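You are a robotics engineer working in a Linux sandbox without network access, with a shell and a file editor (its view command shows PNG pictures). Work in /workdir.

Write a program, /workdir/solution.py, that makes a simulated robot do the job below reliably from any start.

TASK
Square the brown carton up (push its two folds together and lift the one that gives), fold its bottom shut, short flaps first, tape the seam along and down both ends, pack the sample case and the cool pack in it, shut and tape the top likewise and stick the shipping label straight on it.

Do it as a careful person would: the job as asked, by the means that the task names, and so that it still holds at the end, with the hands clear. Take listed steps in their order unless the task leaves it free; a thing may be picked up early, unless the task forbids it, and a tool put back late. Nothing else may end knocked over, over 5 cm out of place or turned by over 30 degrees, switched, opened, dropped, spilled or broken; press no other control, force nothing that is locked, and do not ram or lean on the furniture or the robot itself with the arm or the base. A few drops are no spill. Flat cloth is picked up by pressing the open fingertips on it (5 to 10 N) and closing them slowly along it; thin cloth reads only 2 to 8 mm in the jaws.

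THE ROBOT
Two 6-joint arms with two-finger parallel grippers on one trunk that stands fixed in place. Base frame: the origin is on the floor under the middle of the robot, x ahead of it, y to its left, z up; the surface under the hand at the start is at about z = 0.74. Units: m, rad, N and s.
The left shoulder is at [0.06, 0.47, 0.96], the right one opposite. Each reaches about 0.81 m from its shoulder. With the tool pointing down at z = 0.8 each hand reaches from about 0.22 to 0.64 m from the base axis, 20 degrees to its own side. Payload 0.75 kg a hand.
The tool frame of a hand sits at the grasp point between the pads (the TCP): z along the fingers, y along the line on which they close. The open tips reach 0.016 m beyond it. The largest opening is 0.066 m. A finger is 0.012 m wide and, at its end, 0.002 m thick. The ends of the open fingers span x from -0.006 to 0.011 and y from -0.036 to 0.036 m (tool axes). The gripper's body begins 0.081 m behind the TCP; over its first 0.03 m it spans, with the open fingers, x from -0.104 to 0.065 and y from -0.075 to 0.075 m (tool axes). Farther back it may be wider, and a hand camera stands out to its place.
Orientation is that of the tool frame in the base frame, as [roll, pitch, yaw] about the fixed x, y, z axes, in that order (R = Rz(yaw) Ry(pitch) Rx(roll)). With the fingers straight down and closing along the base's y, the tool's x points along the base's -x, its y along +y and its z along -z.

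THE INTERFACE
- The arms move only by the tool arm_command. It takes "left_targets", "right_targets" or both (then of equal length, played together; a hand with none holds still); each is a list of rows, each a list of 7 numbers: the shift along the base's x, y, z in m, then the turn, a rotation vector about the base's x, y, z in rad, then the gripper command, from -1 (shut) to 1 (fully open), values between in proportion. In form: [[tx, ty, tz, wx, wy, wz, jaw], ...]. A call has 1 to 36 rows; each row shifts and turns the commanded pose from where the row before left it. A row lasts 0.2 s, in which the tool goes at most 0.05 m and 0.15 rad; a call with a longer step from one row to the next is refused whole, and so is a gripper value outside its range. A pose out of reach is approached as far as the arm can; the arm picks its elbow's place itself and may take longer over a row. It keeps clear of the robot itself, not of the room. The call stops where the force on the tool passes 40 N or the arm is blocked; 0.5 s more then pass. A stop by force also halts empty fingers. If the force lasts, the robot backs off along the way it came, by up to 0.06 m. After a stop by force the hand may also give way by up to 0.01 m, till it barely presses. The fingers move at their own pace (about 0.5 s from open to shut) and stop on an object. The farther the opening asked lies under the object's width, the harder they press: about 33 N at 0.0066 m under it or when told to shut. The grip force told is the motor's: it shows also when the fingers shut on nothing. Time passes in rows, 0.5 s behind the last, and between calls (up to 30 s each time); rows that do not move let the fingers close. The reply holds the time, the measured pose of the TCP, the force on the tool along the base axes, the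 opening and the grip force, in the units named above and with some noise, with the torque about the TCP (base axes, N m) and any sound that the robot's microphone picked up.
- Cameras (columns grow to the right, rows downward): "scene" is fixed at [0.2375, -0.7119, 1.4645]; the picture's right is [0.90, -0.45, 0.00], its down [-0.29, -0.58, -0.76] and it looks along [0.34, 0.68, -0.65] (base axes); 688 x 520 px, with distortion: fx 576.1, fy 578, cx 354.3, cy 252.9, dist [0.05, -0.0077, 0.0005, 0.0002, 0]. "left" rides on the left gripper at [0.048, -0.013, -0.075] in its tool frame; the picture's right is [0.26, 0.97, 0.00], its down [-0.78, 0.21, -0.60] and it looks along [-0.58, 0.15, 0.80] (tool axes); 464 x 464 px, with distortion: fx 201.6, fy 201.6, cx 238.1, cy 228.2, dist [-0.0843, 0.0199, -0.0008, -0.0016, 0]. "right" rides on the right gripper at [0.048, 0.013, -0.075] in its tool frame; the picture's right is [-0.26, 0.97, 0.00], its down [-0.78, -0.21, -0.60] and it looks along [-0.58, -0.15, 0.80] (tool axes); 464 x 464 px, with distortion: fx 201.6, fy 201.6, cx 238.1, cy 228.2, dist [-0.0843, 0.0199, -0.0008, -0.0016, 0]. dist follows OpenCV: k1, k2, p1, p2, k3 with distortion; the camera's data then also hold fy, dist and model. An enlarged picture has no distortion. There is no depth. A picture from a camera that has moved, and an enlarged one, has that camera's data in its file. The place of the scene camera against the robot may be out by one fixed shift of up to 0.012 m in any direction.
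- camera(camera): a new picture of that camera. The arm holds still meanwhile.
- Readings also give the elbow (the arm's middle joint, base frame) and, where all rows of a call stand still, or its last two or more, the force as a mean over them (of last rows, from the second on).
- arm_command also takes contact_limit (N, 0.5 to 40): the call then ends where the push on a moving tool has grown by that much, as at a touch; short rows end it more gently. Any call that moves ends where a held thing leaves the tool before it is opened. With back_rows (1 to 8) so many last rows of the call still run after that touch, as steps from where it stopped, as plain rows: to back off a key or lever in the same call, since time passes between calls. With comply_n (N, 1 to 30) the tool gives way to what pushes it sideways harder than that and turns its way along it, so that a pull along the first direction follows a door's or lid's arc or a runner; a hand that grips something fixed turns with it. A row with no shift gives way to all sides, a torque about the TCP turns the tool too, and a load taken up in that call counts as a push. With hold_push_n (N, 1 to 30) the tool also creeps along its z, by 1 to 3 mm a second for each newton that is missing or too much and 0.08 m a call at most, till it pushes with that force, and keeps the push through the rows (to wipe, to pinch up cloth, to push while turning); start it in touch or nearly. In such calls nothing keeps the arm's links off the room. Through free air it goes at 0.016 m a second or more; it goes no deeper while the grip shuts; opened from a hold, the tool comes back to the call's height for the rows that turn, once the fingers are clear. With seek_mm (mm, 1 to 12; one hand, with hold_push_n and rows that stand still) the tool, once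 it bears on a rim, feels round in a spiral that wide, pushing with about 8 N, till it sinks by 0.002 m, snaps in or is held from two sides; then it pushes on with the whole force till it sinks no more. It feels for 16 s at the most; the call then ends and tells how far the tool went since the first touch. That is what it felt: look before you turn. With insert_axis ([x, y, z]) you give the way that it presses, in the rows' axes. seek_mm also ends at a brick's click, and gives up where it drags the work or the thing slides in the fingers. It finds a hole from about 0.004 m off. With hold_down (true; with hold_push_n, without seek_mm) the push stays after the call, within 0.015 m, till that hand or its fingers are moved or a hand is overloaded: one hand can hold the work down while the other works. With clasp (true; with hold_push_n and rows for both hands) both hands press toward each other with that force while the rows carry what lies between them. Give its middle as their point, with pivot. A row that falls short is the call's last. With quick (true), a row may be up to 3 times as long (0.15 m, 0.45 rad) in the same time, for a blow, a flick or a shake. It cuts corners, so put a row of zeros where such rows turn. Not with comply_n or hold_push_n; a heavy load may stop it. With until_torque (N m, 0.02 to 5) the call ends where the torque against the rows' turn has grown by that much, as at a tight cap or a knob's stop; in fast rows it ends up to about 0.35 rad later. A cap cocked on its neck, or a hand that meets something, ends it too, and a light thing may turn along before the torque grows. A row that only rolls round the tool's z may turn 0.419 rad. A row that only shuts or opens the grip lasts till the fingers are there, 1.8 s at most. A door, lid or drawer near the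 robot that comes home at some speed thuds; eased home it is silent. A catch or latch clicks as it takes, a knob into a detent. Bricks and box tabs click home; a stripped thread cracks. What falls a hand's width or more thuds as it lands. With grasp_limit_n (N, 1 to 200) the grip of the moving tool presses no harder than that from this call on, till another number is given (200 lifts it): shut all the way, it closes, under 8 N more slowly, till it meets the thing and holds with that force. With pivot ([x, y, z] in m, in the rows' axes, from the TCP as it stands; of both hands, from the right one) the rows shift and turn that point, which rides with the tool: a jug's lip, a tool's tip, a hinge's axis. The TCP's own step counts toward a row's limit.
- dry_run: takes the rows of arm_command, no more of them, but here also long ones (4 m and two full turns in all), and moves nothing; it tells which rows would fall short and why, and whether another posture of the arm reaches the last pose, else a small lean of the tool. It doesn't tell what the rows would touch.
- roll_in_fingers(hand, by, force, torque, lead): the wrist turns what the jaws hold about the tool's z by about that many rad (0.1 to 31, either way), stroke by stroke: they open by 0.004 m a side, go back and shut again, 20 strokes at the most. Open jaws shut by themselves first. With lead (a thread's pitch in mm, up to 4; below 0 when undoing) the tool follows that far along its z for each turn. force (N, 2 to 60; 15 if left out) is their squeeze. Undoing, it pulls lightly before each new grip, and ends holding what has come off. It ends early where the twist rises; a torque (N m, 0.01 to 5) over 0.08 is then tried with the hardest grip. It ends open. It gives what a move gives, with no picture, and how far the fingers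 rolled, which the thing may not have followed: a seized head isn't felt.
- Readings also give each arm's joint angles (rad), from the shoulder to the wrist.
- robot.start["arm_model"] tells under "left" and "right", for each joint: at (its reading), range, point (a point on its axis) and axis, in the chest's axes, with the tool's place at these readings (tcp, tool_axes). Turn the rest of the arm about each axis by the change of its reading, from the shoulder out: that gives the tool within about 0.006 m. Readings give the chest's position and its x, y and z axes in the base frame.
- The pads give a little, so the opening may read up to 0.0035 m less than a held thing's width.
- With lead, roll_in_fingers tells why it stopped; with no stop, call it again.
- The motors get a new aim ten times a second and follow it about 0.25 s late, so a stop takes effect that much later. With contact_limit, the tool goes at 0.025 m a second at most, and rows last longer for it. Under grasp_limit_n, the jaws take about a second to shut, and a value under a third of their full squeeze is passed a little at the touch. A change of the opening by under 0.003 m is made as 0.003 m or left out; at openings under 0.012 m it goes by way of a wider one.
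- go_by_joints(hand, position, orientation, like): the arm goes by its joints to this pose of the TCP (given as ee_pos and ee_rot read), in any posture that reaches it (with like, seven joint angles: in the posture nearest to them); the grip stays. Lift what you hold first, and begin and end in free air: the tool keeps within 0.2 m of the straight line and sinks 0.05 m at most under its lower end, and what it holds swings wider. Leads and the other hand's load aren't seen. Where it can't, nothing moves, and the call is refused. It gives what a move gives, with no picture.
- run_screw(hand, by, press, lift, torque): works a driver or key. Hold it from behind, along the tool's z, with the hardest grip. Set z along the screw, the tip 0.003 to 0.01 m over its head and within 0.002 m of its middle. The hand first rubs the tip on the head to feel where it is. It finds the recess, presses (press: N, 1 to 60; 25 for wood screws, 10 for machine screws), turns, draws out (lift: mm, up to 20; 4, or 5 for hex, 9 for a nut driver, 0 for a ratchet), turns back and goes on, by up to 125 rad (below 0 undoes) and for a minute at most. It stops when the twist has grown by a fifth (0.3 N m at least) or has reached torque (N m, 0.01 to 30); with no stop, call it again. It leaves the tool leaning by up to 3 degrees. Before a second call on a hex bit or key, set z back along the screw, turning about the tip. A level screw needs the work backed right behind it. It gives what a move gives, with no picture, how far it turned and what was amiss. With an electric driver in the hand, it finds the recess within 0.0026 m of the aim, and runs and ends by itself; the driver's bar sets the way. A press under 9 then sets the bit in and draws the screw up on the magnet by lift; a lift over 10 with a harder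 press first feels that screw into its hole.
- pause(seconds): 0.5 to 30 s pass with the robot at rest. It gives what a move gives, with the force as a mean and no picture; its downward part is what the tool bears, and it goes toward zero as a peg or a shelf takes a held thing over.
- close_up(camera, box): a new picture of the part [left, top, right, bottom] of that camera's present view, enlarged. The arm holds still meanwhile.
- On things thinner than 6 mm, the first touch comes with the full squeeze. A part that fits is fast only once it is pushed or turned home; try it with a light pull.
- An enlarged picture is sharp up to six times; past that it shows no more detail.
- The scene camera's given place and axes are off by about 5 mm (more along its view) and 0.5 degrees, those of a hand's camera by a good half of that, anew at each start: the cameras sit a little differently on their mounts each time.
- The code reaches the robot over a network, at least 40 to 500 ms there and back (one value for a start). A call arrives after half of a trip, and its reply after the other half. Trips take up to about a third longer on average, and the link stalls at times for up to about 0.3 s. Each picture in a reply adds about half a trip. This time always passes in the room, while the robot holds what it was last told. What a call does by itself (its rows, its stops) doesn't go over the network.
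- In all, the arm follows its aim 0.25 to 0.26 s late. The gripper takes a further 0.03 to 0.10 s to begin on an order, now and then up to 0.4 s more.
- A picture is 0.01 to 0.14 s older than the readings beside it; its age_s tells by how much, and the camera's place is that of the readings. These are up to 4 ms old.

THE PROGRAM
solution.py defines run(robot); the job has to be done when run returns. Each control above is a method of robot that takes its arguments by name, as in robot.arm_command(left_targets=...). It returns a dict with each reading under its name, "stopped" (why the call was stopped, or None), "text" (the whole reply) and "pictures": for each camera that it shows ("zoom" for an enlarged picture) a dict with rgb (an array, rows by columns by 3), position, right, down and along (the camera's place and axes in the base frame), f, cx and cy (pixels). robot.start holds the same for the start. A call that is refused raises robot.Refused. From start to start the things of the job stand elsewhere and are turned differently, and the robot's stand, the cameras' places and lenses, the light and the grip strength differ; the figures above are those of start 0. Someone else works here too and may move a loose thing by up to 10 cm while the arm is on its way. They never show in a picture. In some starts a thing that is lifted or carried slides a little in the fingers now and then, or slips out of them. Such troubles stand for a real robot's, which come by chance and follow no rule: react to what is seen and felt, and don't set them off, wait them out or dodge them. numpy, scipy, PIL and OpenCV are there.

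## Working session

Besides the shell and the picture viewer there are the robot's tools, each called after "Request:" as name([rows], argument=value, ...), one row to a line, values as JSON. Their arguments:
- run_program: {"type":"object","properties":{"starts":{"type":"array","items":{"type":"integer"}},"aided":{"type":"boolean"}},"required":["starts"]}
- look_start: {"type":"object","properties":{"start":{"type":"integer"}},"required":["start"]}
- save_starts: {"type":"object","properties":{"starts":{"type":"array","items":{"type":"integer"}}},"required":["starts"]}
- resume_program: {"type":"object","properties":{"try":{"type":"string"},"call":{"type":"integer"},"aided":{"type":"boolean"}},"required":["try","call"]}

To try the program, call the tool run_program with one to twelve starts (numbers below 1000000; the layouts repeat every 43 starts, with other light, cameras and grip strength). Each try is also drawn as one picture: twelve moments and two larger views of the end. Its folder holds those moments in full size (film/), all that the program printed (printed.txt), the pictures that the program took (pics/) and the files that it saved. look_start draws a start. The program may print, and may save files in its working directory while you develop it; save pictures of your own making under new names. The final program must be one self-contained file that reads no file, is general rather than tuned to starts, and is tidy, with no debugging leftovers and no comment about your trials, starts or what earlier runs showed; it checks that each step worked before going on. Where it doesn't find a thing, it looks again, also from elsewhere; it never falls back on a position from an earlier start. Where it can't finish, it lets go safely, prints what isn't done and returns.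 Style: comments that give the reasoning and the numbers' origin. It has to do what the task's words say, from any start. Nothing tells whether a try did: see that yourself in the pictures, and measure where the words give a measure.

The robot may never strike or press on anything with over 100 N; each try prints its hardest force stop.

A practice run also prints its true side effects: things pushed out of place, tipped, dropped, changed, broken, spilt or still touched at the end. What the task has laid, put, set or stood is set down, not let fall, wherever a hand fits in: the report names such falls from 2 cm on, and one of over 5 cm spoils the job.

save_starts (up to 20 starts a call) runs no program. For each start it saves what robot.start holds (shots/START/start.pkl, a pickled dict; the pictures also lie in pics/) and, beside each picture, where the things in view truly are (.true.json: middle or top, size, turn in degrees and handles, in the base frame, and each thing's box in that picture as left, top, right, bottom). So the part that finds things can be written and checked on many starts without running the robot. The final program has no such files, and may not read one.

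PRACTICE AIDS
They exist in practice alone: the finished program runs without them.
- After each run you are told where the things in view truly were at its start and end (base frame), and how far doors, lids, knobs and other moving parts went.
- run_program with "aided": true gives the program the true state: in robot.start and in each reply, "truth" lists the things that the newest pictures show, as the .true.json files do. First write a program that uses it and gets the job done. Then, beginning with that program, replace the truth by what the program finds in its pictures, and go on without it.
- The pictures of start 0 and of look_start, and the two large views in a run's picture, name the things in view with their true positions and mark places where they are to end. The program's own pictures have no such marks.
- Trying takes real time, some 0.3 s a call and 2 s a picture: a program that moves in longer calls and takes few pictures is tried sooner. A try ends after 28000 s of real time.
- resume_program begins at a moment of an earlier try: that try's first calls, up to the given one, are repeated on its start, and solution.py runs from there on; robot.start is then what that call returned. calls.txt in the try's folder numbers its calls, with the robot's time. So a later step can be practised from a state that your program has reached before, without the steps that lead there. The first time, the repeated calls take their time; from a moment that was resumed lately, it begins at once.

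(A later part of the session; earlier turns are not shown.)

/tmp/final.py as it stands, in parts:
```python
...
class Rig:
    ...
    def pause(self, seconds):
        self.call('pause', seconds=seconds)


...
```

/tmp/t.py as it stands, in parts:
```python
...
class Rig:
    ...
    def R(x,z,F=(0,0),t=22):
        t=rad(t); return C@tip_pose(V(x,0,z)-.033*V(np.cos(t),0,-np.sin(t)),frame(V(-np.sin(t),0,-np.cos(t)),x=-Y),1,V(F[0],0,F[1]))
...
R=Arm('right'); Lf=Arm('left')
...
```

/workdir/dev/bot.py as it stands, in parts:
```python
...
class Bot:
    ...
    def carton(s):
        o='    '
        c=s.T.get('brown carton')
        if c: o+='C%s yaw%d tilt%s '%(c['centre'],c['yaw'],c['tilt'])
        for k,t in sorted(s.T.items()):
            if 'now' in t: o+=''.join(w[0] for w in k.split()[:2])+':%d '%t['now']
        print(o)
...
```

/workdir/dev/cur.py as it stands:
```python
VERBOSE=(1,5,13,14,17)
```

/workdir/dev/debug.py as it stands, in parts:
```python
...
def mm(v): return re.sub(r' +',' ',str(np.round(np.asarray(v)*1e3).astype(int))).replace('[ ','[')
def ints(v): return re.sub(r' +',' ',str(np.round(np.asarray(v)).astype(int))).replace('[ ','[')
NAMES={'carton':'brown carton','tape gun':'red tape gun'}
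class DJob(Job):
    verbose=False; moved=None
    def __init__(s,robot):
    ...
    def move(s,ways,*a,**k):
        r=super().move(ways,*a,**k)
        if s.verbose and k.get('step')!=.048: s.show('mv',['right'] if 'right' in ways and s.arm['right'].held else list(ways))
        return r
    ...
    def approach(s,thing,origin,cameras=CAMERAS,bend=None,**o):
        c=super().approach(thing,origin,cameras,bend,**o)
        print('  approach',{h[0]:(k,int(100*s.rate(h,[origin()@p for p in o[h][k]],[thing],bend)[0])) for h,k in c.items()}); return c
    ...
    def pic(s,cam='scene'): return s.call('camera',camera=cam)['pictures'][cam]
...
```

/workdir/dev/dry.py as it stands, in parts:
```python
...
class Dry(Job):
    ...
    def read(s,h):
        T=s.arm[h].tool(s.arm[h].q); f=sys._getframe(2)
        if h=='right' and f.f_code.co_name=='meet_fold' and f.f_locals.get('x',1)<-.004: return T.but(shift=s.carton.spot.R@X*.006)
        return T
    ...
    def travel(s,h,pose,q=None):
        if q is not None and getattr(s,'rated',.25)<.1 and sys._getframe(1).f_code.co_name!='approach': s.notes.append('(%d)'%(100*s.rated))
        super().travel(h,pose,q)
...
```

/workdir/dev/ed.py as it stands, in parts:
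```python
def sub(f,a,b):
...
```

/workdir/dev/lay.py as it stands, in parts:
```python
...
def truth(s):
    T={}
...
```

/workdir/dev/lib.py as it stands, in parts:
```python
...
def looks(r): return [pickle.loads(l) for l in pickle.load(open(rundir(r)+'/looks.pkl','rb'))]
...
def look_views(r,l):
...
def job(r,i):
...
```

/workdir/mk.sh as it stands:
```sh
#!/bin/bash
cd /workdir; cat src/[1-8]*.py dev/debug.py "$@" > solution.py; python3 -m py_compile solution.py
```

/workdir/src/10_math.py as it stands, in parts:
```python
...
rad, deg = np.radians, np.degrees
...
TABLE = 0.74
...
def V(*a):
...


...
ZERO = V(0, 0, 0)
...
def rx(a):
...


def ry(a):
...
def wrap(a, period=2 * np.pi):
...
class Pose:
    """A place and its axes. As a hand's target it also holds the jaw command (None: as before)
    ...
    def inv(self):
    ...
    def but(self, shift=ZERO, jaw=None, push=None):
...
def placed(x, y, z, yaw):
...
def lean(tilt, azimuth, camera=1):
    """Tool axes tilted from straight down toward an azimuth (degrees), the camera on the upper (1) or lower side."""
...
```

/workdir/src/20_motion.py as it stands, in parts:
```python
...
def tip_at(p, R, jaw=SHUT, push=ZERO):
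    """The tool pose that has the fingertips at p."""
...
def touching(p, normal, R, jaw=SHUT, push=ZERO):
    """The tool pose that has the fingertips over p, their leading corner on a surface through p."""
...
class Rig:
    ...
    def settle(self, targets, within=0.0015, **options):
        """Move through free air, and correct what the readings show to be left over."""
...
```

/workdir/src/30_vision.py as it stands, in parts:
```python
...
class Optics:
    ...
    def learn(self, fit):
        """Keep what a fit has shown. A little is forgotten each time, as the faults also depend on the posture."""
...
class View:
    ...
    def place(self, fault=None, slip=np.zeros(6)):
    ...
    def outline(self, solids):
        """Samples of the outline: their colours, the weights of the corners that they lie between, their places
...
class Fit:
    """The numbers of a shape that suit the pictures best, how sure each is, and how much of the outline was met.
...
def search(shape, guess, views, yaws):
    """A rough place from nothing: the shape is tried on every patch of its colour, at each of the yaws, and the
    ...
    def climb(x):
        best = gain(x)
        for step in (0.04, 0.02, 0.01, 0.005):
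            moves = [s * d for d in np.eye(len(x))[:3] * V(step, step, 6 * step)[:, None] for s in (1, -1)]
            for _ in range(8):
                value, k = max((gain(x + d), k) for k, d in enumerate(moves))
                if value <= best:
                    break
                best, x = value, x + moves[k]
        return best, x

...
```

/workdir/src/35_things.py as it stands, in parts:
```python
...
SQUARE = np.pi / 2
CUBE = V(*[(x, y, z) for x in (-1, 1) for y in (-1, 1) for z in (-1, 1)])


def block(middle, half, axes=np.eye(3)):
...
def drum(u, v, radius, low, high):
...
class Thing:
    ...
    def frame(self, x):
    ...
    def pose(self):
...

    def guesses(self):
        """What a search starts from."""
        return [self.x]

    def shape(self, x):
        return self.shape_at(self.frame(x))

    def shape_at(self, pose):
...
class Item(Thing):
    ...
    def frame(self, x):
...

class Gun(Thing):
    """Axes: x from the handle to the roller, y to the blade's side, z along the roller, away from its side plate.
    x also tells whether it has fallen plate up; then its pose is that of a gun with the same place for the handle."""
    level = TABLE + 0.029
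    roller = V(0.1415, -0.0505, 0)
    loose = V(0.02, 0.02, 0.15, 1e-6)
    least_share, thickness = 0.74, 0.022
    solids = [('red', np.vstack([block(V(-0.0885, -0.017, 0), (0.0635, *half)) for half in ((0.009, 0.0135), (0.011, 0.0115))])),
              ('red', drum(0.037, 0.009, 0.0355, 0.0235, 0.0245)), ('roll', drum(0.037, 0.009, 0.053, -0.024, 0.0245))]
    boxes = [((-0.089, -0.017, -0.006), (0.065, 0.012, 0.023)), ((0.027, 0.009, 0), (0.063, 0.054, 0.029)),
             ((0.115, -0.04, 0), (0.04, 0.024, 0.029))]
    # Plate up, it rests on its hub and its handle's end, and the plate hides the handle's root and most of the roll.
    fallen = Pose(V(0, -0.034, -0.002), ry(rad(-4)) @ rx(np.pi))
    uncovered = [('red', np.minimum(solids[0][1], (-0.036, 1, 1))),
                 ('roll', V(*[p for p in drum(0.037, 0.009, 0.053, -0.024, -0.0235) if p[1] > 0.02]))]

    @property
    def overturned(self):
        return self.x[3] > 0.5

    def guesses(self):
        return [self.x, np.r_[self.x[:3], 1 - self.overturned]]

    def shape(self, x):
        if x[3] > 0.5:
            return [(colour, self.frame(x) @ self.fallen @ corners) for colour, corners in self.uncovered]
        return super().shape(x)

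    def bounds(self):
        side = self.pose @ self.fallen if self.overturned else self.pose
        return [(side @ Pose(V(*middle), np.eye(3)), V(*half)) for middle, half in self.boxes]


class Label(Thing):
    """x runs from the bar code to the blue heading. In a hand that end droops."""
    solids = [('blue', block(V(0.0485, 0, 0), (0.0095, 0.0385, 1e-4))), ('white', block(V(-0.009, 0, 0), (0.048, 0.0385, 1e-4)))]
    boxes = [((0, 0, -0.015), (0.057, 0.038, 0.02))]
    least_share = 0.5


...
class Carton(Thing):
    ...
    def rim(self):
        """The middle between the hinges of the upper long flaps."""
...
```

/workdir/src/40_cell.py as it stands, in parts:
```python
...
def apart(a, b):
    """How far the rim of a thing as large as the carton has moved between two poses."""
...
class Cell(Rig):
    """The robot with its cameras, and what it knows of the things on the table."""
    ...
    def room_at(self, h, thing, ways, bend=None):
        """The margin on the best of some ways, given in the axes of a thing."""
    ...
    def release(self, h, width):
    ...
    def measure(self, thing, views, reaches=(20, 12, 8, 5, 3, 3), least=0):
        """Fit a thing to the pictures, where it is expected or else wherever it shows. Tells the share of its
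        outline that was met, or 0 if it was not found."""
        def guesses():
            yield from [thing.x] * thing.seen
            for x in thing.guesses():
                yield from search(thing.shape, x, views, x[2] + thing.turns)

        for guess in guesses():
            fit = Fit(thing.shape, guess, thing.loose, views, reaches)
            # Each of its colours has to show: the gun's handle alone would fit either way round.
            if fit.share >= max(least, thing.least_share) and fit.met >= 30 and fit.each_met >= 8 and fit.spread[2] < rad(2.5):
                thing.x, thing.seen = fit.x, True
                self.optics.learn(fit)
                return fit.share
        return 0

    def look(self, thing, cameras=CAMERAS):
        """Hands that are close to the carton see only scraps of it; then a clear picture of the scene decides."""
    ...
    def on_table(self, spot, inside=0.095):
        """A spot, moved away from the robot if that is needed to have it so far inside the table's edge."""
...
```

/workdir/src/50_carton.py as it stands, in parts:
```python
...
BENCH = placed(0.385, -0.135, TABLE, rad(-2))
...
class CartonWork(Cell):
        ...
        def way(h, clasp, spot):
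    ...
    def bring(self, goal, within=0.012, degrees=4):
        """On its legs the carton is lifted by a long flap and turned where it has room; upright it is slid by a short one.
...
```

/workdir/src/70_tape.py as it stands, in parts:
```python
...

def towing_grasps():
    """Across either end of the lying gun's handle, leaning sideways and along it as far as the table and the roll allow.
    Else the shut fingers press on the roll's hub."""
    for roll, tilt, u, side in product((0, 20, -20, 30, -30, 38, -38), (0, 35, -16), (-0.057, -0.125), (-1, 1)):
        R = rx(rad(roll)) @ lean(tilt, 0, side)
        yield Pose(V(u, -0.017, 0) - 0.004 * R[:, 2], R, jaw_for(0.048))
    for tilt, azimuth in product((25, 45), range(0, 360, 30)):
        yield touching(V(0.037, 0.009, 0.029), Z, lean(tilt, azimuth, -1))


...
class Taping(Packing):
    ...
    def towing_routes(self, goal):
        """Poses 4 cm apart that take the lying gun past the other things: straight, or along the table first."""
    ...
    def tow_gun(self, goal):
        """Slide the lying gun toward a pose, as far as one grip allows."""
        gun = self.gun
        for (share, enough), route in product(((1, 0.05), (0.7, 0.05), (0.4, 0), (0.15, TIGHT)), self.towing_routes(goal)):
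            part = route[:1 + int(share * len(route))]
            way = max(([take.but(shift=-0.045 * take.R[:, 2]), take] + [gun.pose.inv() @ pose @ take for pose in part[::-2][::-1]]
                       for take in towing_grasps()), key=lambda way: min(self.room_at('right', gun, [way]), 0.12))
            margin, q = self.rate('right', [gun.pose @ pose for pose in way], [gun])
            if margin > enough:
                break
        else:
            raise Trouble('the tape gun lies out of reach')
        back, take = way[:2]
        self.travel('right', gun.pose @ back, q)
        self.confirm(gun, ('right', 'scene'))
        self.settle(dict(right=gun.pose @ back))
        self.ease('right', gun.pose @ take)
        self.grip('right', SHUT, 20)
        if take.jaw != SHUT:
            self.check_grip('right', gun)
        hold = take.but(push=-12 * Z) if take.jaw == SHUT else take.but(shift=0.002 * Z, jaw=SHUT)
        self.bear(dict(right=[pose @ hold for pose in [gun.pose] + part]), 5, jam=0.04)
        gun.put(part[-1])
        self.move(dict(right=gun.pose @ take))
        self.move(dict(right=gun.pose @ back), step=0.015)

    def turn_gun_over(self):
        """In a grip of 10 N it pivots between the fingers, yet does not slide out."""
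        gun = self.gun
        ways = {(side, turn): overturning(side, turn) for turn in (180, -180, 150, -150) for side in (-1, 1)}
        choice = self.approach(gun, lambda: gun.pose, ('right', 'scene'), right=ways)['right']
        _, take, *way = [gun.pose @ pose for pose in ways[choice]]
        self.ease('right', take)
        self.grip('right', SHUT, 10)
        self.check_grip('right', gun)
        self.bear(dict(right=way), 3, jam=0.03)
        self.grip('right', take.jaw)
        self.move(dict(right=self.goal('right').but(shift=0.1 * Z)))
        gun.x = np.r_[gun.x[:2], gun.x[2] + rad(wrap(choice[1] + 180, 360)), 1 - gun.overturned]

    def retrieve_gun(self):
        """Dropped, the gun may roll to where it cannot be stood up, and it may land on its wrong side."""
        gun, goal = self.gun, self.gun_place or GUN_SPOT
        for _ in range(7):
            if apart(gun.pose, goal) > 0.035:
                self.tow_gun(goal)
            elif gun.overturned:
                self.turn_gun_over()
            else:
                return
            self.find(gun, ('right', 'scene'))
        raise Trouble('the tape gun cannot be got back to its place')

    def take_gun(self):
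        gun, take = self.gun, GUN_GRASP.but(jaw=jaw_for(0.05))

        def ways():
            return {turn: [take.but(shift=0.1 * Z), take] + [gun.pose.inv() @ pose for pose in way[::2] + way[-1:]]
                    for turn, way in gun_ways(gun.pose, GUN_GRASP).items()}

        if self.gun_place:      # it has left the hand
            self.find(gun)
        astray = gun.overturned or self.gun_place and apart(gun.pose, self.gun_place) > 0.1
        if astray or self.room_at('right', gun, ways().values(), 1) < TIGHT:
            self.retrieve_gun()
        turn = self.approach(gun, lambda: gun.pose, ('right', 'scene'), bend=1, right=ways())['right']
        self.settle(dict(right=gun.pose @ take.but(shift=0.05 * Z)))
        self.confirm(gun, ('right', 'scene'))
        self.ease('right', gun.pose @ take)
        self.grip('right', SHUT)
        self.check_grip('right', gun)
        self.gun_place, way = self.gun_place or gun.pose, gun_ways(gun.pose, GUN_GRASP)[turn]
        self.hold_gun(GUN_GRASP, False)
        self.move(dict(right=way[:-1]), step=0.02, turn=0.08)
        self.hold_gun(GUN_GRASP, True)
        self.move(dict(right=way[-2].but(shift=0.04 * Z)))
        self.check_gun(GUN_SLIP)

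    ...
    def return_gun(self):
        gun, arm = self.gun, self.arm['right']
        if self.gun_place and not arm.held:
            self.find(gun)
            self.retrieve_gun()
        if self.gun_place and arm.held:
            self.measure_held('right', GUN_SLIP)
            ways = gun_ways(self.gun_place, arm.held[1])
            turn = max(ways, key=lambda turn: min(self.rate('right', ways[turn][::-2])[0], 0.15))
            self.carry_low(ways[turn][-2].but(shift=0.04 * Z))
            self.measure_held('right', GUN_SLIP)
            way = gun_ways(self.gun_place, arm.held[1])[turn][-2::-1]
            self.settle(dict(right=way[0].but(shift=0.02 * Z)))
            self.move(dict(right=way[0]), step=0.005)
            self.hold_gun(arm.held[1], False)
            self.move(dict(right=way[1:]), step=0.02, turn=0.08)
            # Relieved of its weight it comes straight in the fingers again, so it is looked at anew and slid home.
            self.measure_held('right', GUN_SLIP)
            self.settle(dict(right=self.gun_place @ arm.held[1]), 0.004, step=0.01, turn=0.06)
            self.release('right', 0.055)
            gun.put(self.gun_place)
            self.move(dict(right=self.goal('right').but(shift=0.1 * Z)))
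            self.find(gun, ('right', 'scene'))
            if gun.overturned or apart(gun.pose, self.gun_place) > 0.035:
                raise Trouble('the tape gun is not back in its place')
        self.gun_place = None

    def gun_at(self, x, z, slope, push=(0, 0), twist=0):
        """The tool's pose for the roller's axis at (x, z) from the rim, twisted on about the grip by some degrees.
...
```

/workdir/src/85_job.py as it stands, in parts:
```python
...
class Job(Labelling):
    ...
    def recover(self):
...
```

View /workdir/pics/s.png

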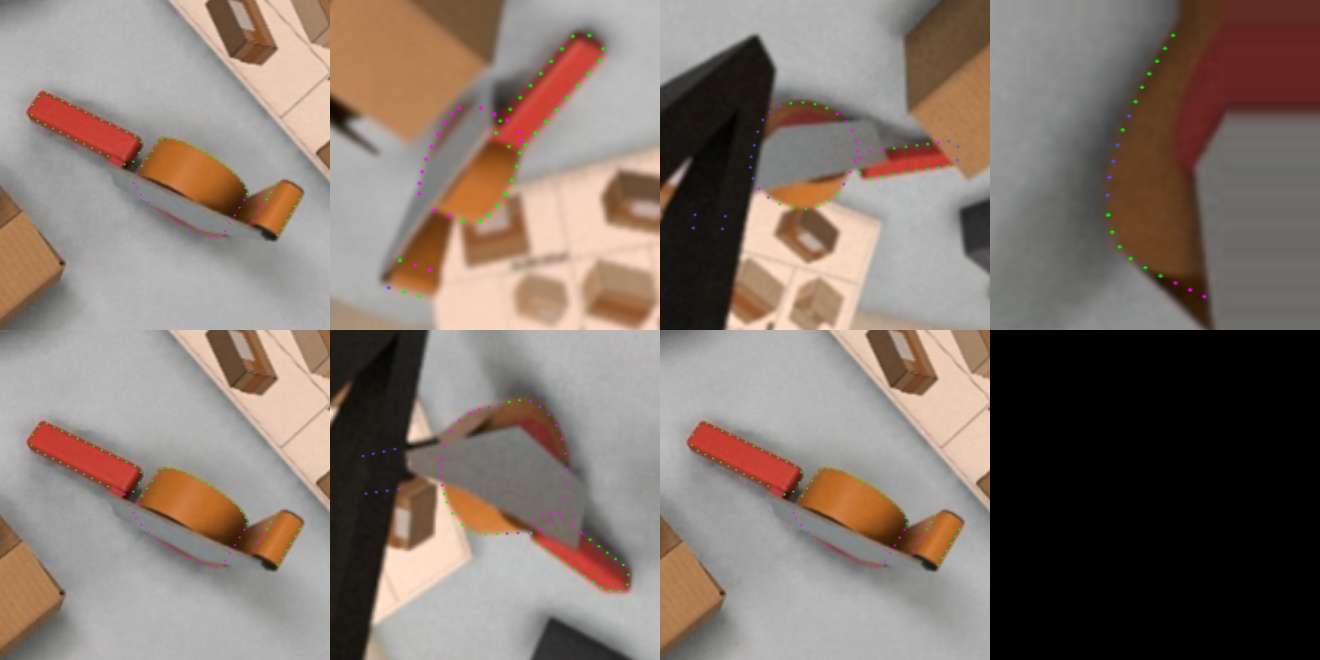

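```bash
cd /workdir; python3 - <<'E'
exec(open('/workdir/dev/ed.py').read())
sub('35','''    def guesses(self):
        """What a search starts from."""
        return [self.x]
''','''    def guesses(self):
        """What a search starts from."""
        return [self.x]

    def share_needed(self, x):
        return self.least_share
''')
s=open('/workdir/src/35_things.py').read()
a=s.index('class Gun(Thing):'); b=s.index('class Label(Thing):')
s=s[:a]+'''class Gun(Thing):
    """Axes: x from the handle to the roller, y to the blade's side, z along the roller, away from its side plate.
    x also tells how it rests; its pose is always that of a gun on its plate with the handle in the same place."""
    level = TABLE + 0.029
    roller = V(0.1415, -0.0505, 0)
    loose = V(0.02, 0.02, 0.15, 1e-6)
    thickness = 0.022
    solids = [('red', np.vstack([block(V(-0.0885, -0.017, 0), (0.0635, *half)) for half in ((0.009, 0.0135), (0.011, 0.0115))])),
              ('red', drum(0.037, 0.009, 0.0355, 0.0235, 0.0245)), ('roll', drum(0.037, 0.009, 0.053, -0.024, 0.0245))]
    boxes = [((-0.089, -0.017, -0.006), (0.065, 0.012, 0.023)), ((0.027, 0.009, 0), (0.063, 0.054, 0.029)),
             ((0.115, -0.04, 0), (0.04, 0.024, 0.029))]
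    # Dropped, it may land on its hub, where the plate hides the handle's root and most of the roll, or stand on its roll,
    # where the plate hides a third of the outline. For each rest: its true pose, what shows, the share to be met, its top.
    ON_PLATE, ON_HUB, ON_ROLL = range(3)
    uncovered = [('red', np.minimum(solids[0][1], (-0.036, 1, 1))),
                 ('roll', V(*[p for p in drum(0.037, 0.009, 0.053, -0.024, -0.0235) if p[1] > 0.02]))]
    rests = [Rest(Pose(ZERO, np.eye(3)), solids, 0.74, V(0.037, 0.009, 0.029)),
             Rest(Pose(V(0, -0.034, -0.002), ry(rad(-4)) @ rx(np.pi)), uncovered, 0.74, V(0.037, -0.03, 0.029)),
             Rest(Pose(V(0, -0.017, 0.02), ry(rad(-22)) @ rx(-SQUARE)), solids[::2], 0.55, V(0.038, -0.017, 0.078))]

    @property
    def rest(self):
        return round(self.x[3])

    def guesses(self):
        return [np.r_[self.x[:3], rest] for rest in range(3)]

    def share_needed(self, x):
        return self.rests[round(x[3])].share

    def shape(self, x):
        rest = self.rests[round(x[3])]
        return [(colour, self.frame(x) @ rest.pose @ corners) for colour, corners in rest.solids]

    def bounds(self):
        return [(self.pose @ self.rests[self.rest].pose @ Pose(V(*middle), np.eye(3)), V(*half)) for middle, half in self.boxes]


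'''+s[b:]
s=s.replace('''for z in (-1, 1)])
''','''for z in (-1, 1)])
Rest = namedtuple('Rest', 'pose solids share top')
''',1)
open('/workdir/src/35_things.py','w').write(s)
sub('40','''        for guess in guesses():
            fit = Fit(thing.shape, guess, thing.loose, views, reaches)
            # Each of its colours has to show: the gun's handle alone would fit either way round.
            if fit.share >= max(least, thing.least_share) and fit.met >= 30 and fit.each_met >= 8 and fit.spread[2] < rad(2.5):
                thing.x, thing.seen = fit.x, True
                self.optics.learn(fit)
                return fit.share
''','''        for guess in guesses():
            fit = Fit(thing.shape, guess, thing.loose, views, reaches)
            # Each of its colours has to show: the gun's handle alone would fit either way round.
            if fit.met >= 30 and fit.each_met >= 8 and fit.spread[2] < rad(2.5):
                if fit.share >= max(least, thing.share_needed(guess)):
                    thing.x, thing.seen = fit.x, True
                    self.optics.learn(fit)
                    return fit.share
                least = max(least, fit.share)
''')
sub('70','''def towing_grasps():
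    """Across either end of the lying gun's handle, leaning sideways and along it as far as the table and the roll allow.
    Else the shut fingers press on the roll's hub."""''','''def towing_grasps(top):
    """Across either end of the lying gun's handle, leaning sideways and along it as far as the table and the roll allow.
    Else the shut fingers press on its top."""''')
sub('70',"touching(V(0.037, 0.009, 0.029), Z, lean(tilt, azimuth, -1))","touching(top, Z, lean(tilt, azimuth, -1))")
sub('70',"for take in towing_grasps()), key","for take in towing_grasps(gun.rests[gun.rest].top)), key")
sub('70',"gun.x = np.r_[gun.x[:2], gun.x[2] + rad(wrap(choice[1] + 180, 360)), 1 - gun.overturned]\n",'''gun.x = np.r_[gun.x[:2], gun.x[2] + rad(wrap(choice[1] + 180, 360)), Gun.ON_PLATE]

    def lay_gun_flat(self):
        """A push against the top of its roll tips the standing gun on its plate; it is past its balance after 4 cm."""
        gun = self.gun
        ways = {side: [tip_at(gun.rests[gun.rest].top + V(0, y, z), lean(0, 0, side)) for y, z in (
            (0.05, 0.05), (0.05, -0.014), (-0.035, -0.014), (-0.035, 0.05))] for side in (-1, 1)}
        _, *way = ways[self.approach(gun, lambda: gun.pose, ('right', 'scene'), right=ways)['right']]
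        self.settle(dict(right=gun.pose @ way[0]), step=0.015)
        self.move(dict(right=[gun.pose @ pose for pose in way[1:]]), step=0.008)
        gun.x = np.r_[(gun.pose @ (-0.075 * Y))[:2], gun.x[2], Gun.ON_PLATE]
''')
sub('70','''            elif gun.overturned:
                self.turn_gun_over()
''','''            elif gun.rest == Gun.ON_HUB:
                self.turn_gun_over()
            elif gun.rest == Gun.ON_ROLL:
                self.lay_gun_flat()
''')
sub('70',"for _ in range(7):\n            if apart(gun.pose, goal)","for _ in range(8):\n            if apart(gun.pose, goal)")
sub('70',"astray = gun.overturned or","astray = gun.rest != Gun.ON_PLATE or")
sub('70',"if gun.overturned or apart","if gun.rest != Gun.ON_PLATE or apart")
E
head -22 src/10_math.py; grep -n "overturned" src/*.py dev/debug.py dev/dry.py; grep -n -A14 "def bear" src/20_motion.py
```

```text
import re
from contextlib import suppress
from functools import partial
from itertools import product

import cv2
import numpy as np
from scipy.linalg import block_diag
from scipy.spatial.distance import cdist
from scipy.spatial.transform import Rotation

rad, deg = np.radians, np.degrees
HANDS = ('left', 'right')
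TABLE = 0.74


class Trouble(Exception):
    """A step cannot be done or did not work."""


# ---------------------------------------------------------------- geometry

238:    def bear(self, ways, most, jam=0.022):
239-        """Follow paths against a load that is not well known: after each leg the hands push harder or less hard,
240-        by what they lag, up to most newtons on top of what was planned. Gives up where a hand lags as if jammed."""
241-        extra = {h: ZERO for h in ways}
242-        for legs in zip(*ways.values()):
243-            self.move({h: leg.but(push=leg.push + extra[h]) for h, leg in zip(ways, legs)}, step=0.008)
244-            for h, leg in zip(ways, legs):
245-                arm = self.arm[h]
246-                lag = leg @ arm.point - self.read(h) @ arm.point
247-                if norm(lag) > jam:
248-                    raise Trouble('the %s hand is held up' % h)
249-                extra[h] = extra[h] + 0.6 * arm.stiffness() @ lag
250-                extra[h] *= min(1, most / (norm(extra[h]) + 1e-9))
251-
252-    def ease(self, h, pose):
```

```bash
cd /workdir; sed -i 's/^from contextlib import suppress/from collections import namedtuple\nfrom contextlib import suppress/' src/10_math.py; cat dev/x4.py; cat > /tmp/c.py <<'E'
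exec(open('/workdir/dev/lib.py').read())
r='114_start3143'
for l in looks(r):
  if 860<l['n']<930 and l['thing'].name=='tape gun' and len(l['pictures'])>1:
    t=l['T']['red tape gun']; W=look_views(r,l); c=Cell.__new__(Cell); c.optics=l['optics']; g=l['thing']; t0=time.time()
    s=c.measure(g,W); print(l['n'],round(s,2),g.x,round(time.time()-t0,1))
for r in ('114_start3150','114_start3162','114_start3170','114_start3139'):
  for l in [l for l in looks(r) if l['thing'].name=='tape gun'][1:4]:
    W=look_views(r,l); g=l['thing']; x=np.r_[g.x[:3],2]; F=[Fit(g.shape,y,g.loose,W) for y in search(g.shape,x,W,x[2]+g.turns)]
    print(r,l['n'],' '.join('%.2f/%d'%(f.share,f.each_met) for f in F))
b=job('114_start3143',14); b.gun.x=V(.657,-.198,rad(-76),2); b.gun_place=placed(.526,-.473,Gun.level,rad(-14))
for route in b.towing_routes(b.gun_place):
  for share in (1,.7,.4,.15):
    part=route[:1+int(share*len(route))]; gun=b.gun
    print(len(route),share,max((round(b.room_at('right',gun,[[take.but(shift=-0.045 * take.R[:, 2]), take] + [gun.pose.inv() @ pose @ take for pose in part[::-2][::-1]]]),2),k) for k,take in enumerate(towing_grasps(gun.rests[2].top))))
E
OMP_NUM_THREADS=1 python3 /tmp/c.py
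```

```text
# drop test: the gun is let go at some row of its way back
_call=DJob.call
def _dropping(s,name,**k):
    if name=='arm_command' and getattr(s,'fuse',None) is not None and 'right_targets' in k:
        rows=k['right_targets']
        if s.fuse<len(rows):
            rows=rows[:s.fuse+3]+[[0.]*6+[-1.]]*2
            for r in rows[s.fuse:s.fuse+2]: r[6]=0.
            s.fuse=None; _call(s,name,right_targets=rows); s.arm['right'].drag*=0; s.trim('right'); s.pause(2); s.pic(); s.pic('left')
            print('DROP at',mm(s.read('right')@s.arm['right'].point)); raise Trouble('dropped')
        s.fuse-=len(rows)
    return _call(s,name,**k)
DJob.call=_dropping
def where(b):
    t=b.T['red tape gun']; return '%s yaw%d tilt%d handle%s'%(mm(t['centre']),t['yaw'],t['tilt'],mm(V(*t['handles'][0])-t['centre']))
def extra(b):
    g=np.random.default_rng(int(abs(b.carton.x[0])*1e7))
    for k in range(DROPS):
        b.take_gun(); b.bias=ZERO
        b.travel('right',b.gun_at(-.15,-.05,30).but(shift=.13*Z))
        b.fuse=int(g.integers(2,26)); print('## drop',k,'fuse',b.fuse,'call',b.n)
        try: b.return_gun()
        except Trouble as e:
            b.recover(); b.pic(); b.pic('right'); print('## LIES',where(b))
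            ok=False
            for _ in range(2):
                try: b.return_gun(); ok=True; break
                except Trouble as e: print('Could not:',e); b.recover()
            print('## BACK' if ok else '## LOST',where(b),b.n)
            if not ok: break
        b.fuse=None
DROPS=4
863 0.67 [ 0.66 -0.2  -1.34  2.  ] 0.6
867 0.72 [ 0.66 -0.2  -1.33  2.  ] 0.4
871 0.63 [ 0.66 -0.2  -1.33  2.  ] 0.3
878 0.68 [ 0.66 -0.2  -1.33  2.  ] 0.5
885 0.76 [ 0.66 -0.2  -1.34  2.  ] 0.5
892 0.72 [ 0.66 -0.2  -1.34  2.  ] 0.7
896 0.66 [ 0.66 -0.2  -1.33  2.  ] 0.3
900 0.61 [ 0.66 -0.2  -1.33  2.  ] 0.4
904 0.61 [ 0.66 -0.2  -1.33  2.  ] 0.3
917 0.67 [ 0.66 -0.2  -1.33  2.  ] 0.5
921 0.6 [ 0.66 -0.2  -1.33  2.  ] 0.3
925 0.58 [ 0.66 -0.2  -1.33  2.  ] 0.4
114_start3150 181 0.46/16 0.46/16 0.46/16
114_start3150 185 0.42/12 0.44/15 0.43/16
114_start3150 298 0.45/16 0.45/16 0.44/15
114_start3162 211 0.45/22 0.46/22 0.45/22
114_start3162 215 0.45/19 0.45/16 0.43/18
114_start3162 331 0.43/14 0.43/17 0.43/13
114_start3170 171 0.45/20 0.45/20 0.45/20
114_start3170 174 0.37/13 0.37/13 0.39/20
114_start3170 283 0.44/17 0.45/17 0.44/16
114_start3139 177 0.42/20 0.41/22 0.41/21
114_start3139 182 0.43/17 0.43/21 0.43/17
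114_start3139 290 0.45/24 0.45/24 0.45/24
11 1 (0.25, 87)
11 0.7 (0.25, 100)
11 0.4 (0.25, 100)
11 0.15 (0.25, 100)
```

```bash
cd /workdir; cat > dev/x7.py <<'E'
# drop test: the gun is let go, hanging, beside the far end of the carton
def where(b):
    t=b.T['red tape gun']; return '%s yaw%d tilt%d handle%s'%(mm(t['centre']),t['yaw'],t['tilt'],mm(V(*t['handles'][0])-t['centre']))
def extra(b):
    g=np.random.default_rng(int(abs(b.carton.x[0])*1e7))
    b.bring(b.on_table(BENCH),.018,6)
    for k in range(3):
        b.take_gun(); b.bias=ZERO
        p=b.gun_at(g.uniform(.02,.1),0,g.uniform(5,35)).but(shift=V(0,-g.uniform(.17,.26),TABLE+g.uniform(.03,.08)-b.carton.rim.p[2]))
        b.travel('right',p); b.release('right',.06); b.pause(2); b.recover(); b.pic(); b.pic('right'); print('## LIES',where(b),b.n)
        ok=False
        for _ in range(3):
            try: b.return_gun(); ok=True; break
            except Trouble as e: print('Could not:',e); b.recover()
        print('## BACK' if ok else '## LOST',where(b),b.n)
        if not ok: break
E
echo "UNTIL=5; VERBOSE=(1,)" > dev/cur.py; ./mk.sh dev/cur.py dev/x7.py; N=2 OMP_NUM_THREADS=1 timeout 560 python3 dev/dry.py 2>&1 | cut -c1-110 | tail -45
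```

```text
0: drag[ 4. 40.]0 <square t>
1: drag[ 4. 40.]0 <square t>
2: drag[-35. -20.]0 <square t>
3: drag[-66. -40.]0 <square t>
4: drag[0. 0.]10 drag[-94.  20.]0 <square t>
6: drag[0. 0.]-15 drag[ 1. 20.]0 <square t>
7: drag[0. 0.]10 drag[ -2. -40.]0 <square t>
8: drag[0. 0.]19 drag[-106.  -40.]0 <square t>
9: drag[0. 0.]-20 <square t>
10: drag[0. 0.]14 drag[-60. -20.]0 <square t>
11: drag[  0. -20.]0 <square t>
12: drag[-99. -40.]0 <square t>
13: drag[0. 0.]35 drag[-50.  40.]0 <square t>
14: 2/11 <square t>
15: drag[-67. -40.]0 <square t>
16: drag[0. 0.]-7 drag[-24.   0.]0 <square t>
17: drag[ 8. 60.]0 drag[0. 0.]19 drag[-40. -40.]0 <square t>
18: drag[0. 0.]-15 drag[-57.   0.]0 <square t>
19: drag[ 37. -20.]0 <square t>
20: drag[0. 0.]-35 3/25 <square t>
21: drag[ 62. -20.]0 6/4 <square t>
22: 8/4 <square t>
23: drag[-39. -40.]0 4/23 <square t>
24: drag[-17. -40.]0 17/7 <square t>
25: drag[-17.  20.]0 <square t>
26: drag[-30. -40.]0 <square t>
27: drag[-17.  20.]0 <square t>
28: drag[-27.   0.]0 <square t>
29: drag[0. 0.]15 drag[-56. -20.]0 <square t>
30: drag[0. 0.]-33 1 <square t>
31: drag[-34.   0.]0 <square t>
32: drag[0. 0.]-32 drag[ -5. -40.]0 <square t>
33: drag[0. 0.]-19 drag[88. 40.]0 <square t>
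34: -2/3 <square t>
35: drag[0. 0.]17 drag[-20. -40.]0 <square t>
36: drag[-25.   0.]0 <square t>
38: drag[0. 0.]-42 drag[  5. -40.]0 <square t>
39: drag[-17. -40.]0 17/7 <square t>
40: drag[-17. -40.]0 17/7 <square t>
41: drag[-17. -40.]0 17/7 <square t>
42: drag[-17. -40.]0 17/7 <square t>
```

Request:
run_program(starts=[3157,3143,3173,3169], aided=true)

```text
start 3157: the program ran to its end; ended at 507 s after 324 calls; force stops 0; side effects: none; picture: runs/115_start3157/film.png
truly, at the start (base frame, m): brown carton middle [0.407, -0.139, 0.742], turned -70.0 degrees; sample case middle [0.487, 0.165, 0.771], turned -81.0 degrees; brown carton inside top [0.365, -0.154, 0.816], turned -70.0 degrees; cool pack middle [0.384, 0.149, 0.761], turned -81.0 degrees; shipping label middle [0.644, 0.074, 0.815], turned -78.0 degrees; brown carton back wall middle [0.457, -0.275, 0.751], turned to 178.0 degrees (shut 90.0, open 0.0); cold goods tray middle [0.435, 0.157, 0.748], turned -81.0 degrees; brown carton back bottom flap middle [0.375, -0.305, 0.751], turned to 0.0 degrees (shut 90.0, open 0.0); brown carton back top flap middle [0.539, -0.244, 0.751], turned to 0.0 degrees (shut 90.0, open 0.0); brown carton front bottom flap middle [0.325, -0.169, 0.742], turned to 0.0 degrees (shut 90.0, open 0.0); brown carton left wall middle [0.396, -0.108, 0.748], turned to 2.0 degrees (shut 90.0, open 0.0); brown carton left bottom flap middle [0.317, -0.137, 0.748], turned to 0.0 degrees (shut 90.0, open 0.0); brown carton front top flap middle [0.489, -0.108, 0.742], turned to 0.0 degrees (shut 90.0, open 0.0); brown carton left top flap middle [0.474, -0.079, 0.748], turned to 0.0 degrees (shut 90.0, open 0.0); red tape gun middle [0.5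, -0.484, 0.769], turned 22.0 degrees; label feeder middle [0.669, 0.079, 0.777], turned -78.0 degrees
truly, at the end (base frame, m): brown carton middle [0.381, -0.21, 0.864], turned -3.0 degrees; sample case middle [0.487, 0.165, 0.771], turned -81.0 degrees; brown carton inside top [0.385, -0.136, 0.909], turned -3.0 degrees; cool pack middle [0.384, 0.149, 0.761], turned -81.0 degrees; shipping label middle [0.644, 0.074, 0.815], turned -78.0 degrees; brown carton front bottom flap middle [0.382, -0.18, 0.937], turned to 53.2 degrees (shut 90.0, open 0.0); brown carton left bottom flap middle [0.316, -0.133, 0.908], turned to 94.7 degrees (shut 90.0, open 0.0); red tape gun middle [0.408, -0.418, 0.789], turned 173.0 degrees; brown carton left wall middle [0.28, -0.13, 0.864], turned to 88.6 degrees (shut 90.0, open 0.0); brown carton right bottom flap middle [0.456, -0.139, 0.909], turned to 93.1 degrees (shut 90.0, open 0.0); brown carton back bottom flap middle [0.39, -0.091, 0.937], turned to 53.2 degrees (shut 90.0, open 0.0); brown carton back wall middle [0.392, -0.062, 0.864], turned to 91.4 degrees (shut 90.0, open 0.0); brown carton front top flap middle [0.381, -0.209, 0.776], turned to 0.7 degrees (shut 90.0, open 0.0); cold goods tray middle [0.435, 0.157, 0.748], turned -81.0 degrees; brown carton right wall middle [0.493, -0.142, 0.864], turned to 88.6 degrees (shut 90.0, open 0.0); brown carton left top flap middle [0.28, -0.13, 0.78], turned to 0.0 degrees (shut 90.0, open 0.0)
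truly, parts that move: brown carton back wall turns from 90 (shut) to 0 (open) degrees: 178 at the start, 45 to 178 on the way, 91.4 at the end; brown carton back bottom flap turns from 90 (shut) to 0 (open) degrees: 0 at the start, 0 to 90.6 on the way, 53.2 at the end; brown carton back top flap turns from 90 (shut) to 0 (open) degrees: 0 at the start, -0.2 to 1.1 on the way, 1 at the end; brown carton front bottom flap turns from 90 (shut) to 0 (open) degrees: 0 at the start, -2 to 90.5 on the way, 53.2 at the end; brown carton left wall turns from 90 (shut) to 0 (open) degrees: 2 at the start, 2 to 135 on the way, 88.6 at the end; brown carton left bottom flap turns from 90 (shut) to 0 (open) degrees: 0 at the start, 0 to 156.1 on the way, 94.7 at the end; brown carton front top flap turns from 90 (shut) to 0 (open) degrees: 0 at the start, -0.5 to 2.8 on the way, 0.7 at the end; brown carton left top flap turns from 90 (shut) to 0 (open) degrees: 0 at the start, 0 to 0 on the way, 0 at the end

start 3143: the program ran to its end; ended at 1026 s after 530 calls; force stops 0; side effects: none; picture: runs/115_start3143/film.png
truly, at the start (base frame, m): sample case middle [0.501, 0.137, 0.771], turned -88.0 degrees; brown carton inside top [0.433, -0.147, 0.816], turned -106.0 degrees; cool pack middle [0.397, 0.132, 0.761], turned -88.0 degrees; shipping label middle [0.663, 0.128, 0.815], turned -112.0 degrees; brown carton left bottom flap middle [0.404, -0.104, 0.748], turned to 0.0 degrees (shut 90.0, open 0.0); brown carton front bottom flap middle [0.392, -0.135, 0.742], turned to 0.0 degrees (shut 90.0, open 0.0); brown carton back bottom flap middle [0.352, -0.274, 0.751], turned to 0.0 degrees (shut 90.0, open 0.0); brown carton left wall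 middle [0.485, -0.127, 0.748], turned to 2.0 degrees (shut 90.0, open 0.0); cold goods tray middle [0.449, 0.134, 0.748], turned -88.0 degrees; brown carton back wall middle [0.436, -0.298, 0.751], turned to 178.0 degrees (shut 90.0, open 0.0); brown carton left top flap middle [0.565, -0.15, 0.748], turned to 0.0 degrees (shut 90.0, open 0.0); brown carton front top flap middle [0.56, -0.183, 0.742], turned to 0.0 degrees (shut 90.0, open 0.0); brown carton back top flap middle [0.521, -0.322, 0.751], turned to 0.0 degrees (shut 90.0, open 0.0); label feeder middle [0.687, 0.118, 0.777], turned -112.0 degrees
truly, at the end (base frame, m): brown carton middle [0.398, -0.175, 0.864], turned 0.0 degrees; sample case middle [0.501, 0.137, 0.771], turned -88.0 degrees; brown carton inside top [0.398, -0.101, 0.909], turned 0.0 degrees; cool pack middle [0.397, 0.132, 0.761], turned -88.0 degrees; shipping label middle [0.663, 0.128, 0.815], turned -112.0 degrees; brown carton front bottom flap middle [0.398, -0.146, 0.937], turned to 53.0 degrees (shut 90.0, open 0.0); brown carton back bottom flap middle [0.404, -0.056, 0.937], turned to 53.0 degrees (shut 90.0, open 0.0); brown carton back wall middle [0.404, -0.027, 0.864], turned to 92.6 degrees (shut 90.0, open 0.0); brown carton left bottom flap middle [0.331, -0.102, 0.908], turned to 93.5 degrees (shut 90.0, open 0.0); red tape gun middle [0.475, -0.379, 0.789], turned -179.0 degrees; brown carton left wall middle [0.294, -0.101, 0.864], turned to 87.4 degrees (shut 90.0, open 0.0); cold goods tray middle [0.449, 0.134, 0.748], turned -88.0 degrees; brown carton right bottom flap middle [0.471, -0.099, 0.909], turned to 92.6 degrees (shut 90.0, open 0.0); brown carton front top flap middle [0.398, -0.175, 0.776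], turned to 0.6 degrees (shut 90.0, open 0.0); brown carton back top flap middle [0.404, -0.027, 0.776], turned to 0.5 degrees (shut 90.0, open 0.0); brown carton left top flap middle [0.294, -0.101, 0.78], turned to 0.0 degrees (shut 90.0, open 0.0)
truly, parts that move: brown carton left bottom flap turns from 90 (shut) to 0 (open) degrees: 0 at the start, 0 to 154.2 on the way, 93.5 at the end; brown carton front bottom flap turns from 90 (shut) to 0 (open) degrees: 0 at the start, -1.9 to 90.4 on the way, 53 at the end; brown carton back bottom flap turns from 90 (shut) to 0 (open) degrees: 0 at the start, 0 to 90.4 on the way, 53 at the end; brown carton left wall turns from 90 (shut) to 0 (open) degrees: 2 at the start, 2 to 134 on the way, 87.4 at the end; brown carton back wall turns from 90 (shut) to 0 (open) degrees: 178 at the start, 46 to 178 on the way, 92.6 at the end; brown carton left top flap turns from 90 (shut) to 0 (open) degrees: 0 at the start, 0 to 0 on the way, 0 at the end; brown carton front top flap turns from 90 (shut) to 0 (open) degrees: 0 at the start, -0.2 to 2 on the way, 0.6 at the end; brown carton back top flap turns from 90 (shut) to 0 (open) degrees: 0 at the start, -0.5 to 1 on the way, 0.5 at the end

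start 3173: the program ran to its end; ended at 490 s after 304 calls; force stops 0; side effects: none; picture: runs/115_start3173/film.png
truly, at the start (base frame, m): brown carton middle [0.459, -0.137, 0.742], turned -82.0 degrees; sample case middle [0.384, 0.079, 0.771], turned -176.0 degrees; brown carton inside top [0.414, -0.143, 0.816], turned -82.0 degrees; cool pack middle [0.377, 0.183, 0.761], turned -176.0 degrees; shipping label middle [0.599, 0.085, 0.815], turned -84.0 degrees; cold goods tray middle [0.381, 0.131, 0.748], turned -176.0 degrees; brown carton left bottom flap middle [0.371, -0.115, 0.748], turned to 0.0 degrees (shut 90.0, open 0.0); brown carton left wall middle [0.454, -0.105, 0.748], turned to 2.0 degrees (shut 90.0, open 0.0); brown carton front bottom flap middle [0.372, -0.148, 0.742], turned to 0.0 degrees (shut 90.0, open 0.0); label feeder middle [0.625, 0.087, 0.777], turned -84.0 degrees; brown carton left top flap middle [0.537, -0.094, 0.748], turned to 0.0 degrees (shut 90.0, open 0.0); brown carton back bottom flap middle [0.391, -0.292, 0.751], turned to 0.0 degrees (shut 90.0, open 0.0); brown carton front top flap middle [0.545, -0.125, 0.742], turned to 0.0 degrees (shut 90.0, open 0.0); brown carton back wall middle [0.478, -0.281, 0.751], turned to 178.0 degrees (shut 90.0, open 0.0)
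truly, at the end (base frame, m): brown carton middle [0.379, -0.213, 0.864], turned -6.0 degrees; sample case middle [0.384, 0.079, 0.771], turned -176.0 degrees; brown carton inside top [0.386, -0.139, 0.909], turned -6.0 degrees; cool pack middle [0.377, 0.183, 0.761], turned -176.0 degrees; shipping label middle [0.599, 0.085, 0.815], turned -84.0 degrees; brown carton front bottom flap middle [0.382, -0.184, 0.937], turned to 53.1 degrees (shut 90.0, open 0.0); red tape gun middle [0.329, -0.367, 0.789], turned 179.0 degrees; brown carton left bottom flap middle [0.319, -0.134, 0.909], turned to 92.9 degrees (shut 90.0, open 0.0); brown carton left wall middle [0.283, -0.129, 0.864], turned to 87.3 degrees (shut 90.0, open 0.0); brown carton right bottom flap middle [0.459, -0.145, 0.909], turned to 92.0 degrees (shut 90.0, open 0.0); brown carton back bottom flap middle [0.397, -0.095, 0.937], turned to 53.1 degrees (shut 90.0, open 0.0); brown carton front top flap middle [0.379, -0.213, 0.776], turned to 0.1 degrees (shut 90.0, open 0.0); cold goods tray middle [0.381, 0.131, 0.748], turned -176.0 degrees; brown carton back wall middle [0.4, -0.066, 0.864], turned to 92.7 degrees (shut 90.0, open 0.0); brown carton right wall middle [0.496, -0.15, 0.864], turned to 87.3 degrees (shut 90.0, open 0.0); brown carton left top flap middle [0.283, -0.129, 0.78], turned to 0.0 degrees (shut 90.0, open 0.0)
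truly, parts that move: brown carton left bottom flap turns from 90 (shut) to 0 (open) degrees: 0 at the start, 0 to 153.2 on the way, 92.9 at the end; brown carton left wall turns from 90 (shut) to 0 (open) degrees: 2 at the start, 2 to 135 on the way, 87.3 at the end; brown carton front bottom flap turns from 90 (shut) to 0 (open) degrees: 0 at the start, -1.9 to 90.4 on the way, 53.1 at the end; brown carton left top flap turns from 90 (shut) to 0 (open) degrees: 0 at the start, 0 to 0 on the way, 0 at the end; brown carton back bottom flap turns from 90 (shut) to 0 (open) degrees: 0 at the start, 0 to 90.4 on the way, 53.1 at the end; brown carton front top flap turns from 90 (shut) to 0 (open) degrees: 0 at the start, -0.9 to 1.2 on the way, 0.1 at the end; brown carton back wall turns from 90 (shut) to 0 (open) degrees: 178 at the start, 45 to 178 on the way, 92.7 at the end; brown carton back top flap turns from 90 (shut) to 0 (open) degrees: 0 at the start, -0.4 to 1.6 on the way, 0.6 at the end

start 3169: the program ran to its end; ended at 517 s after 299 calls; force stops 1, the hardest at 40 N; side effects: none; picture: runs/115_start3169/film.png
truly, at the start (base frame, m): brown carton middle [0.418, -0.065, 0.742], turned -62.0 degrees; sample case middle [0.382, 0.33, 0.771], turned 25.0 degrees; brown carton inside top [0.379, -0.086, 0.816], turned -62.0 degrees; cool pack middle [0.426, 0.236, 0.761], turned 25.0 degrees; shipping label middle [0.606, 0.227, 0.815], turned -68.0 degrees; cold goods tray middle [0.404, 0.283, 0.748], turned 25.0 degrees; brown carton left bottom flap middle [0.329, -0.076, 0.748], turned to 0.0 degrees (shut 90.0, open 0.0); brown carton front bottom flap middle [0.341, -0.107, 0.742], turned to 0.0 degrees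 (shut 90.0, open 0.0); brown carton left wall middle [0.403, -0.036, 0.748], turned to 2.0 degrees (shut 90.0, open 0.0); label feeder middle [0.63, 0.237, 0.777], turned -68.0 degrees; brown carton back bottom flap middle [0.41, -0.234, 0.751], turned to 0.0 degrees (shut 90.0, open 0.0); brown carton left top flap middle [0.476, 0.004, 0.748], turned to 0.0 degrees (shut 90.0, open 0.0); brown carton back wall middle [0.487, -0.192, 0.751], turned to 178.0 degrees (shut 90.0, open 0.0); brown carton front top flap middle [0.495, -0.023, 0.742], turned to 0.0 degrees (shut 90.0, open 0.0); brown carton back top flap middle [0.564, -0.151, 0.751], turned to 0.0 degrees (shut 90.0, open 0.0)
truly, at the end (base frame, m): brown carton middle [0.382, -0.214, 0.864], turned -2.0 degrees; sample case middle [0.382, 0.33, 0.771], turned 25.0 degrees; cool pack middle [0.426, 0.236, 0.761], turned 25.0 degrees; shipping label middle [0.606, 0.227, 0.815], turned -68.0 degrees; brown carton front bottom flap middle [0.383, -0.184, 0.937], turned to 53.2 degrees (shut 90.0, open 0.0); red tape gun middle [0.331, -0.37, 0.789], turned -161.0 degrees; brown carton left bottom flap middle [0.317, -0.139, 0.909], turned to 92.9 degrees (shut 90.0, open 0.0); brown carton left wall middle [0.28, -0.136, 0.864], turned to 88.0 degrees (shut 90.0, open 0.0); brown carton right bottom flap middle [0.457, -0.141, 0.909], turned to 92.7 degrees (shut 90.0, open 0.0); brown carton back bottom flap middle [0.39, -0.095, 0.937], turned to 53.1 degrees (shut 90.0, open 0.0); brown carton back wall middle [0.391, -0.066, 0.864], turned to 92.0 degrees (shut 90.0, open 0.0); brown carton front top flap middle [0.382, -0.213, 0.776], turned to 0.9 degrees (shut 90.0, open 0.0); cold goods tray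 middle [0.404, 0.283, 0.748], turned 25.0 degrees; brown carton left top flap middle [0.28, -0.136, 0.78], turned to 0.0 degrees (shut 90.0, open 0.0); brown carton back top flap middle [0.391, -0.066, 0.776], turned to 0.5 degrees (shut 90.0, open 0.0); label feeder middle [0.63, 0.237, 0.777], turned -68.0 degrees
truly, parts that move: brown carton left bottom flap turns from 90 (shut) to 0 (open) degrees: 0 at the start, 0 to 153.1 on the way, 92.9 at the end; brown carton front bottom flap turns from 90 (shut) to 0 (open) degrees: 0 at the start, -2 to 90.5 on the way, 53.2 at the end; brown carton left wall turns from 90 (shut) to 0 (open) degrees: 2 at the start, 2 to 135 on the way, 88 at the end; brown carton back bottom flap turns from 90 (shut) to 0 (open) degrees: 0 at the start, 0 to 90.5 on the way, 53.1 at the end; brown carton left top flap turns from 90 (shut) to 0 (open) degrees: 0 at the start, 0 to 0 on the way, 0 at the end; brown carton back wall turns from 90 (shut) to 0 (open) degrees: 178 at the start, 45 to 178 on the way, 92 at the end; brown carton front top flap turns from 90 (shut) to 0 (open) degrees: 0 at the start, -0.3 to 1.3 on the way, 0.9 at the end; brown carton back top flap turns from 90 (shut) to 0 (open) degrees: 0 at the start, 0 to 1.2 on the way, 0.5 at the end
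```

```bash
cd /workdir; for r in runs/115*; do echo $r; grep -E '^##|Could|CRASH|TROUBLE|^== [25]' $r/log.txt | cut -c1-130; done
```

```text
runs/115_start3143
== 2 turn it bottom up (call 107, t 182, real 162)
== 5 tape the bottom (call 221, t 410, real 365)
## LIES [358 -282 769] yaw-159 tilt0 handle[81 50 0] 259
Could not: the tape gun is not in the right hand
Could not: the tape gun is not in the right hand
## BACK [546 -477 769] yaw-14 tilt0 handle[-95 6 0] 360
## LIES [374 -379 827] yaw179 tilt90 handle[49 -1 81] 396
Could not: the tape gun is not to be found
Could not: the tape gun is not to be found
Could not: the tape gun is not in the right hand
## LOST [475 -379 789] yaw-179 tilt90 handle[93 1 -17] 530
runs/115_start3157
== 2 turn it bottom up (call 108, t 129, real 128)
== 5 tape the bottom (call 204, t 292, real 273)
## LIES [424 -418 789] yaw171 tilt90 handle[92 -15 -17] 238
Could not: the tape gun is not in the right hand
Could not: the tape gun is not in the right hand
Could not: the tape gun is not in the right hand
## LOST [408 -418 789] yaw173 tilt90 handle[93 -11 -17] 324
runs/115_start3169
== 2 turn it bottom up (call 106, t 152, real 142)
== 5 tape the bottom (call 197, t 323, real 292)
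## LIES [333 -374 789] yaw-165 tilt90 handle[90 24 -17] 235
Could not: stopped in row 9 (right hand): the force on the tool passed its limit at 40 N (the readings are from after the stop); t
Could not: the right hand is held up
Could not: the right hand is held up
## LOST [331 -370 789] yaw-161 tilt90 handle[88 30 -17] 299
runs/115_start3173
== 2 turn it bottom up (call 85, t 129, real 123)
== 5 tape the bottom (call 180, t 297, real 276)
## LIES [349 -363 789] yaw176 tilt90 handle[94 -6 -17] 216
Could not: the tape gun is not in the right hand
Could not: the tape gun is not in the right hand
Could not: the tape gun is not in the right hand
## LOST [329 -367 789] yaw179 tilt90 handle[94 -3 -17] 304
```

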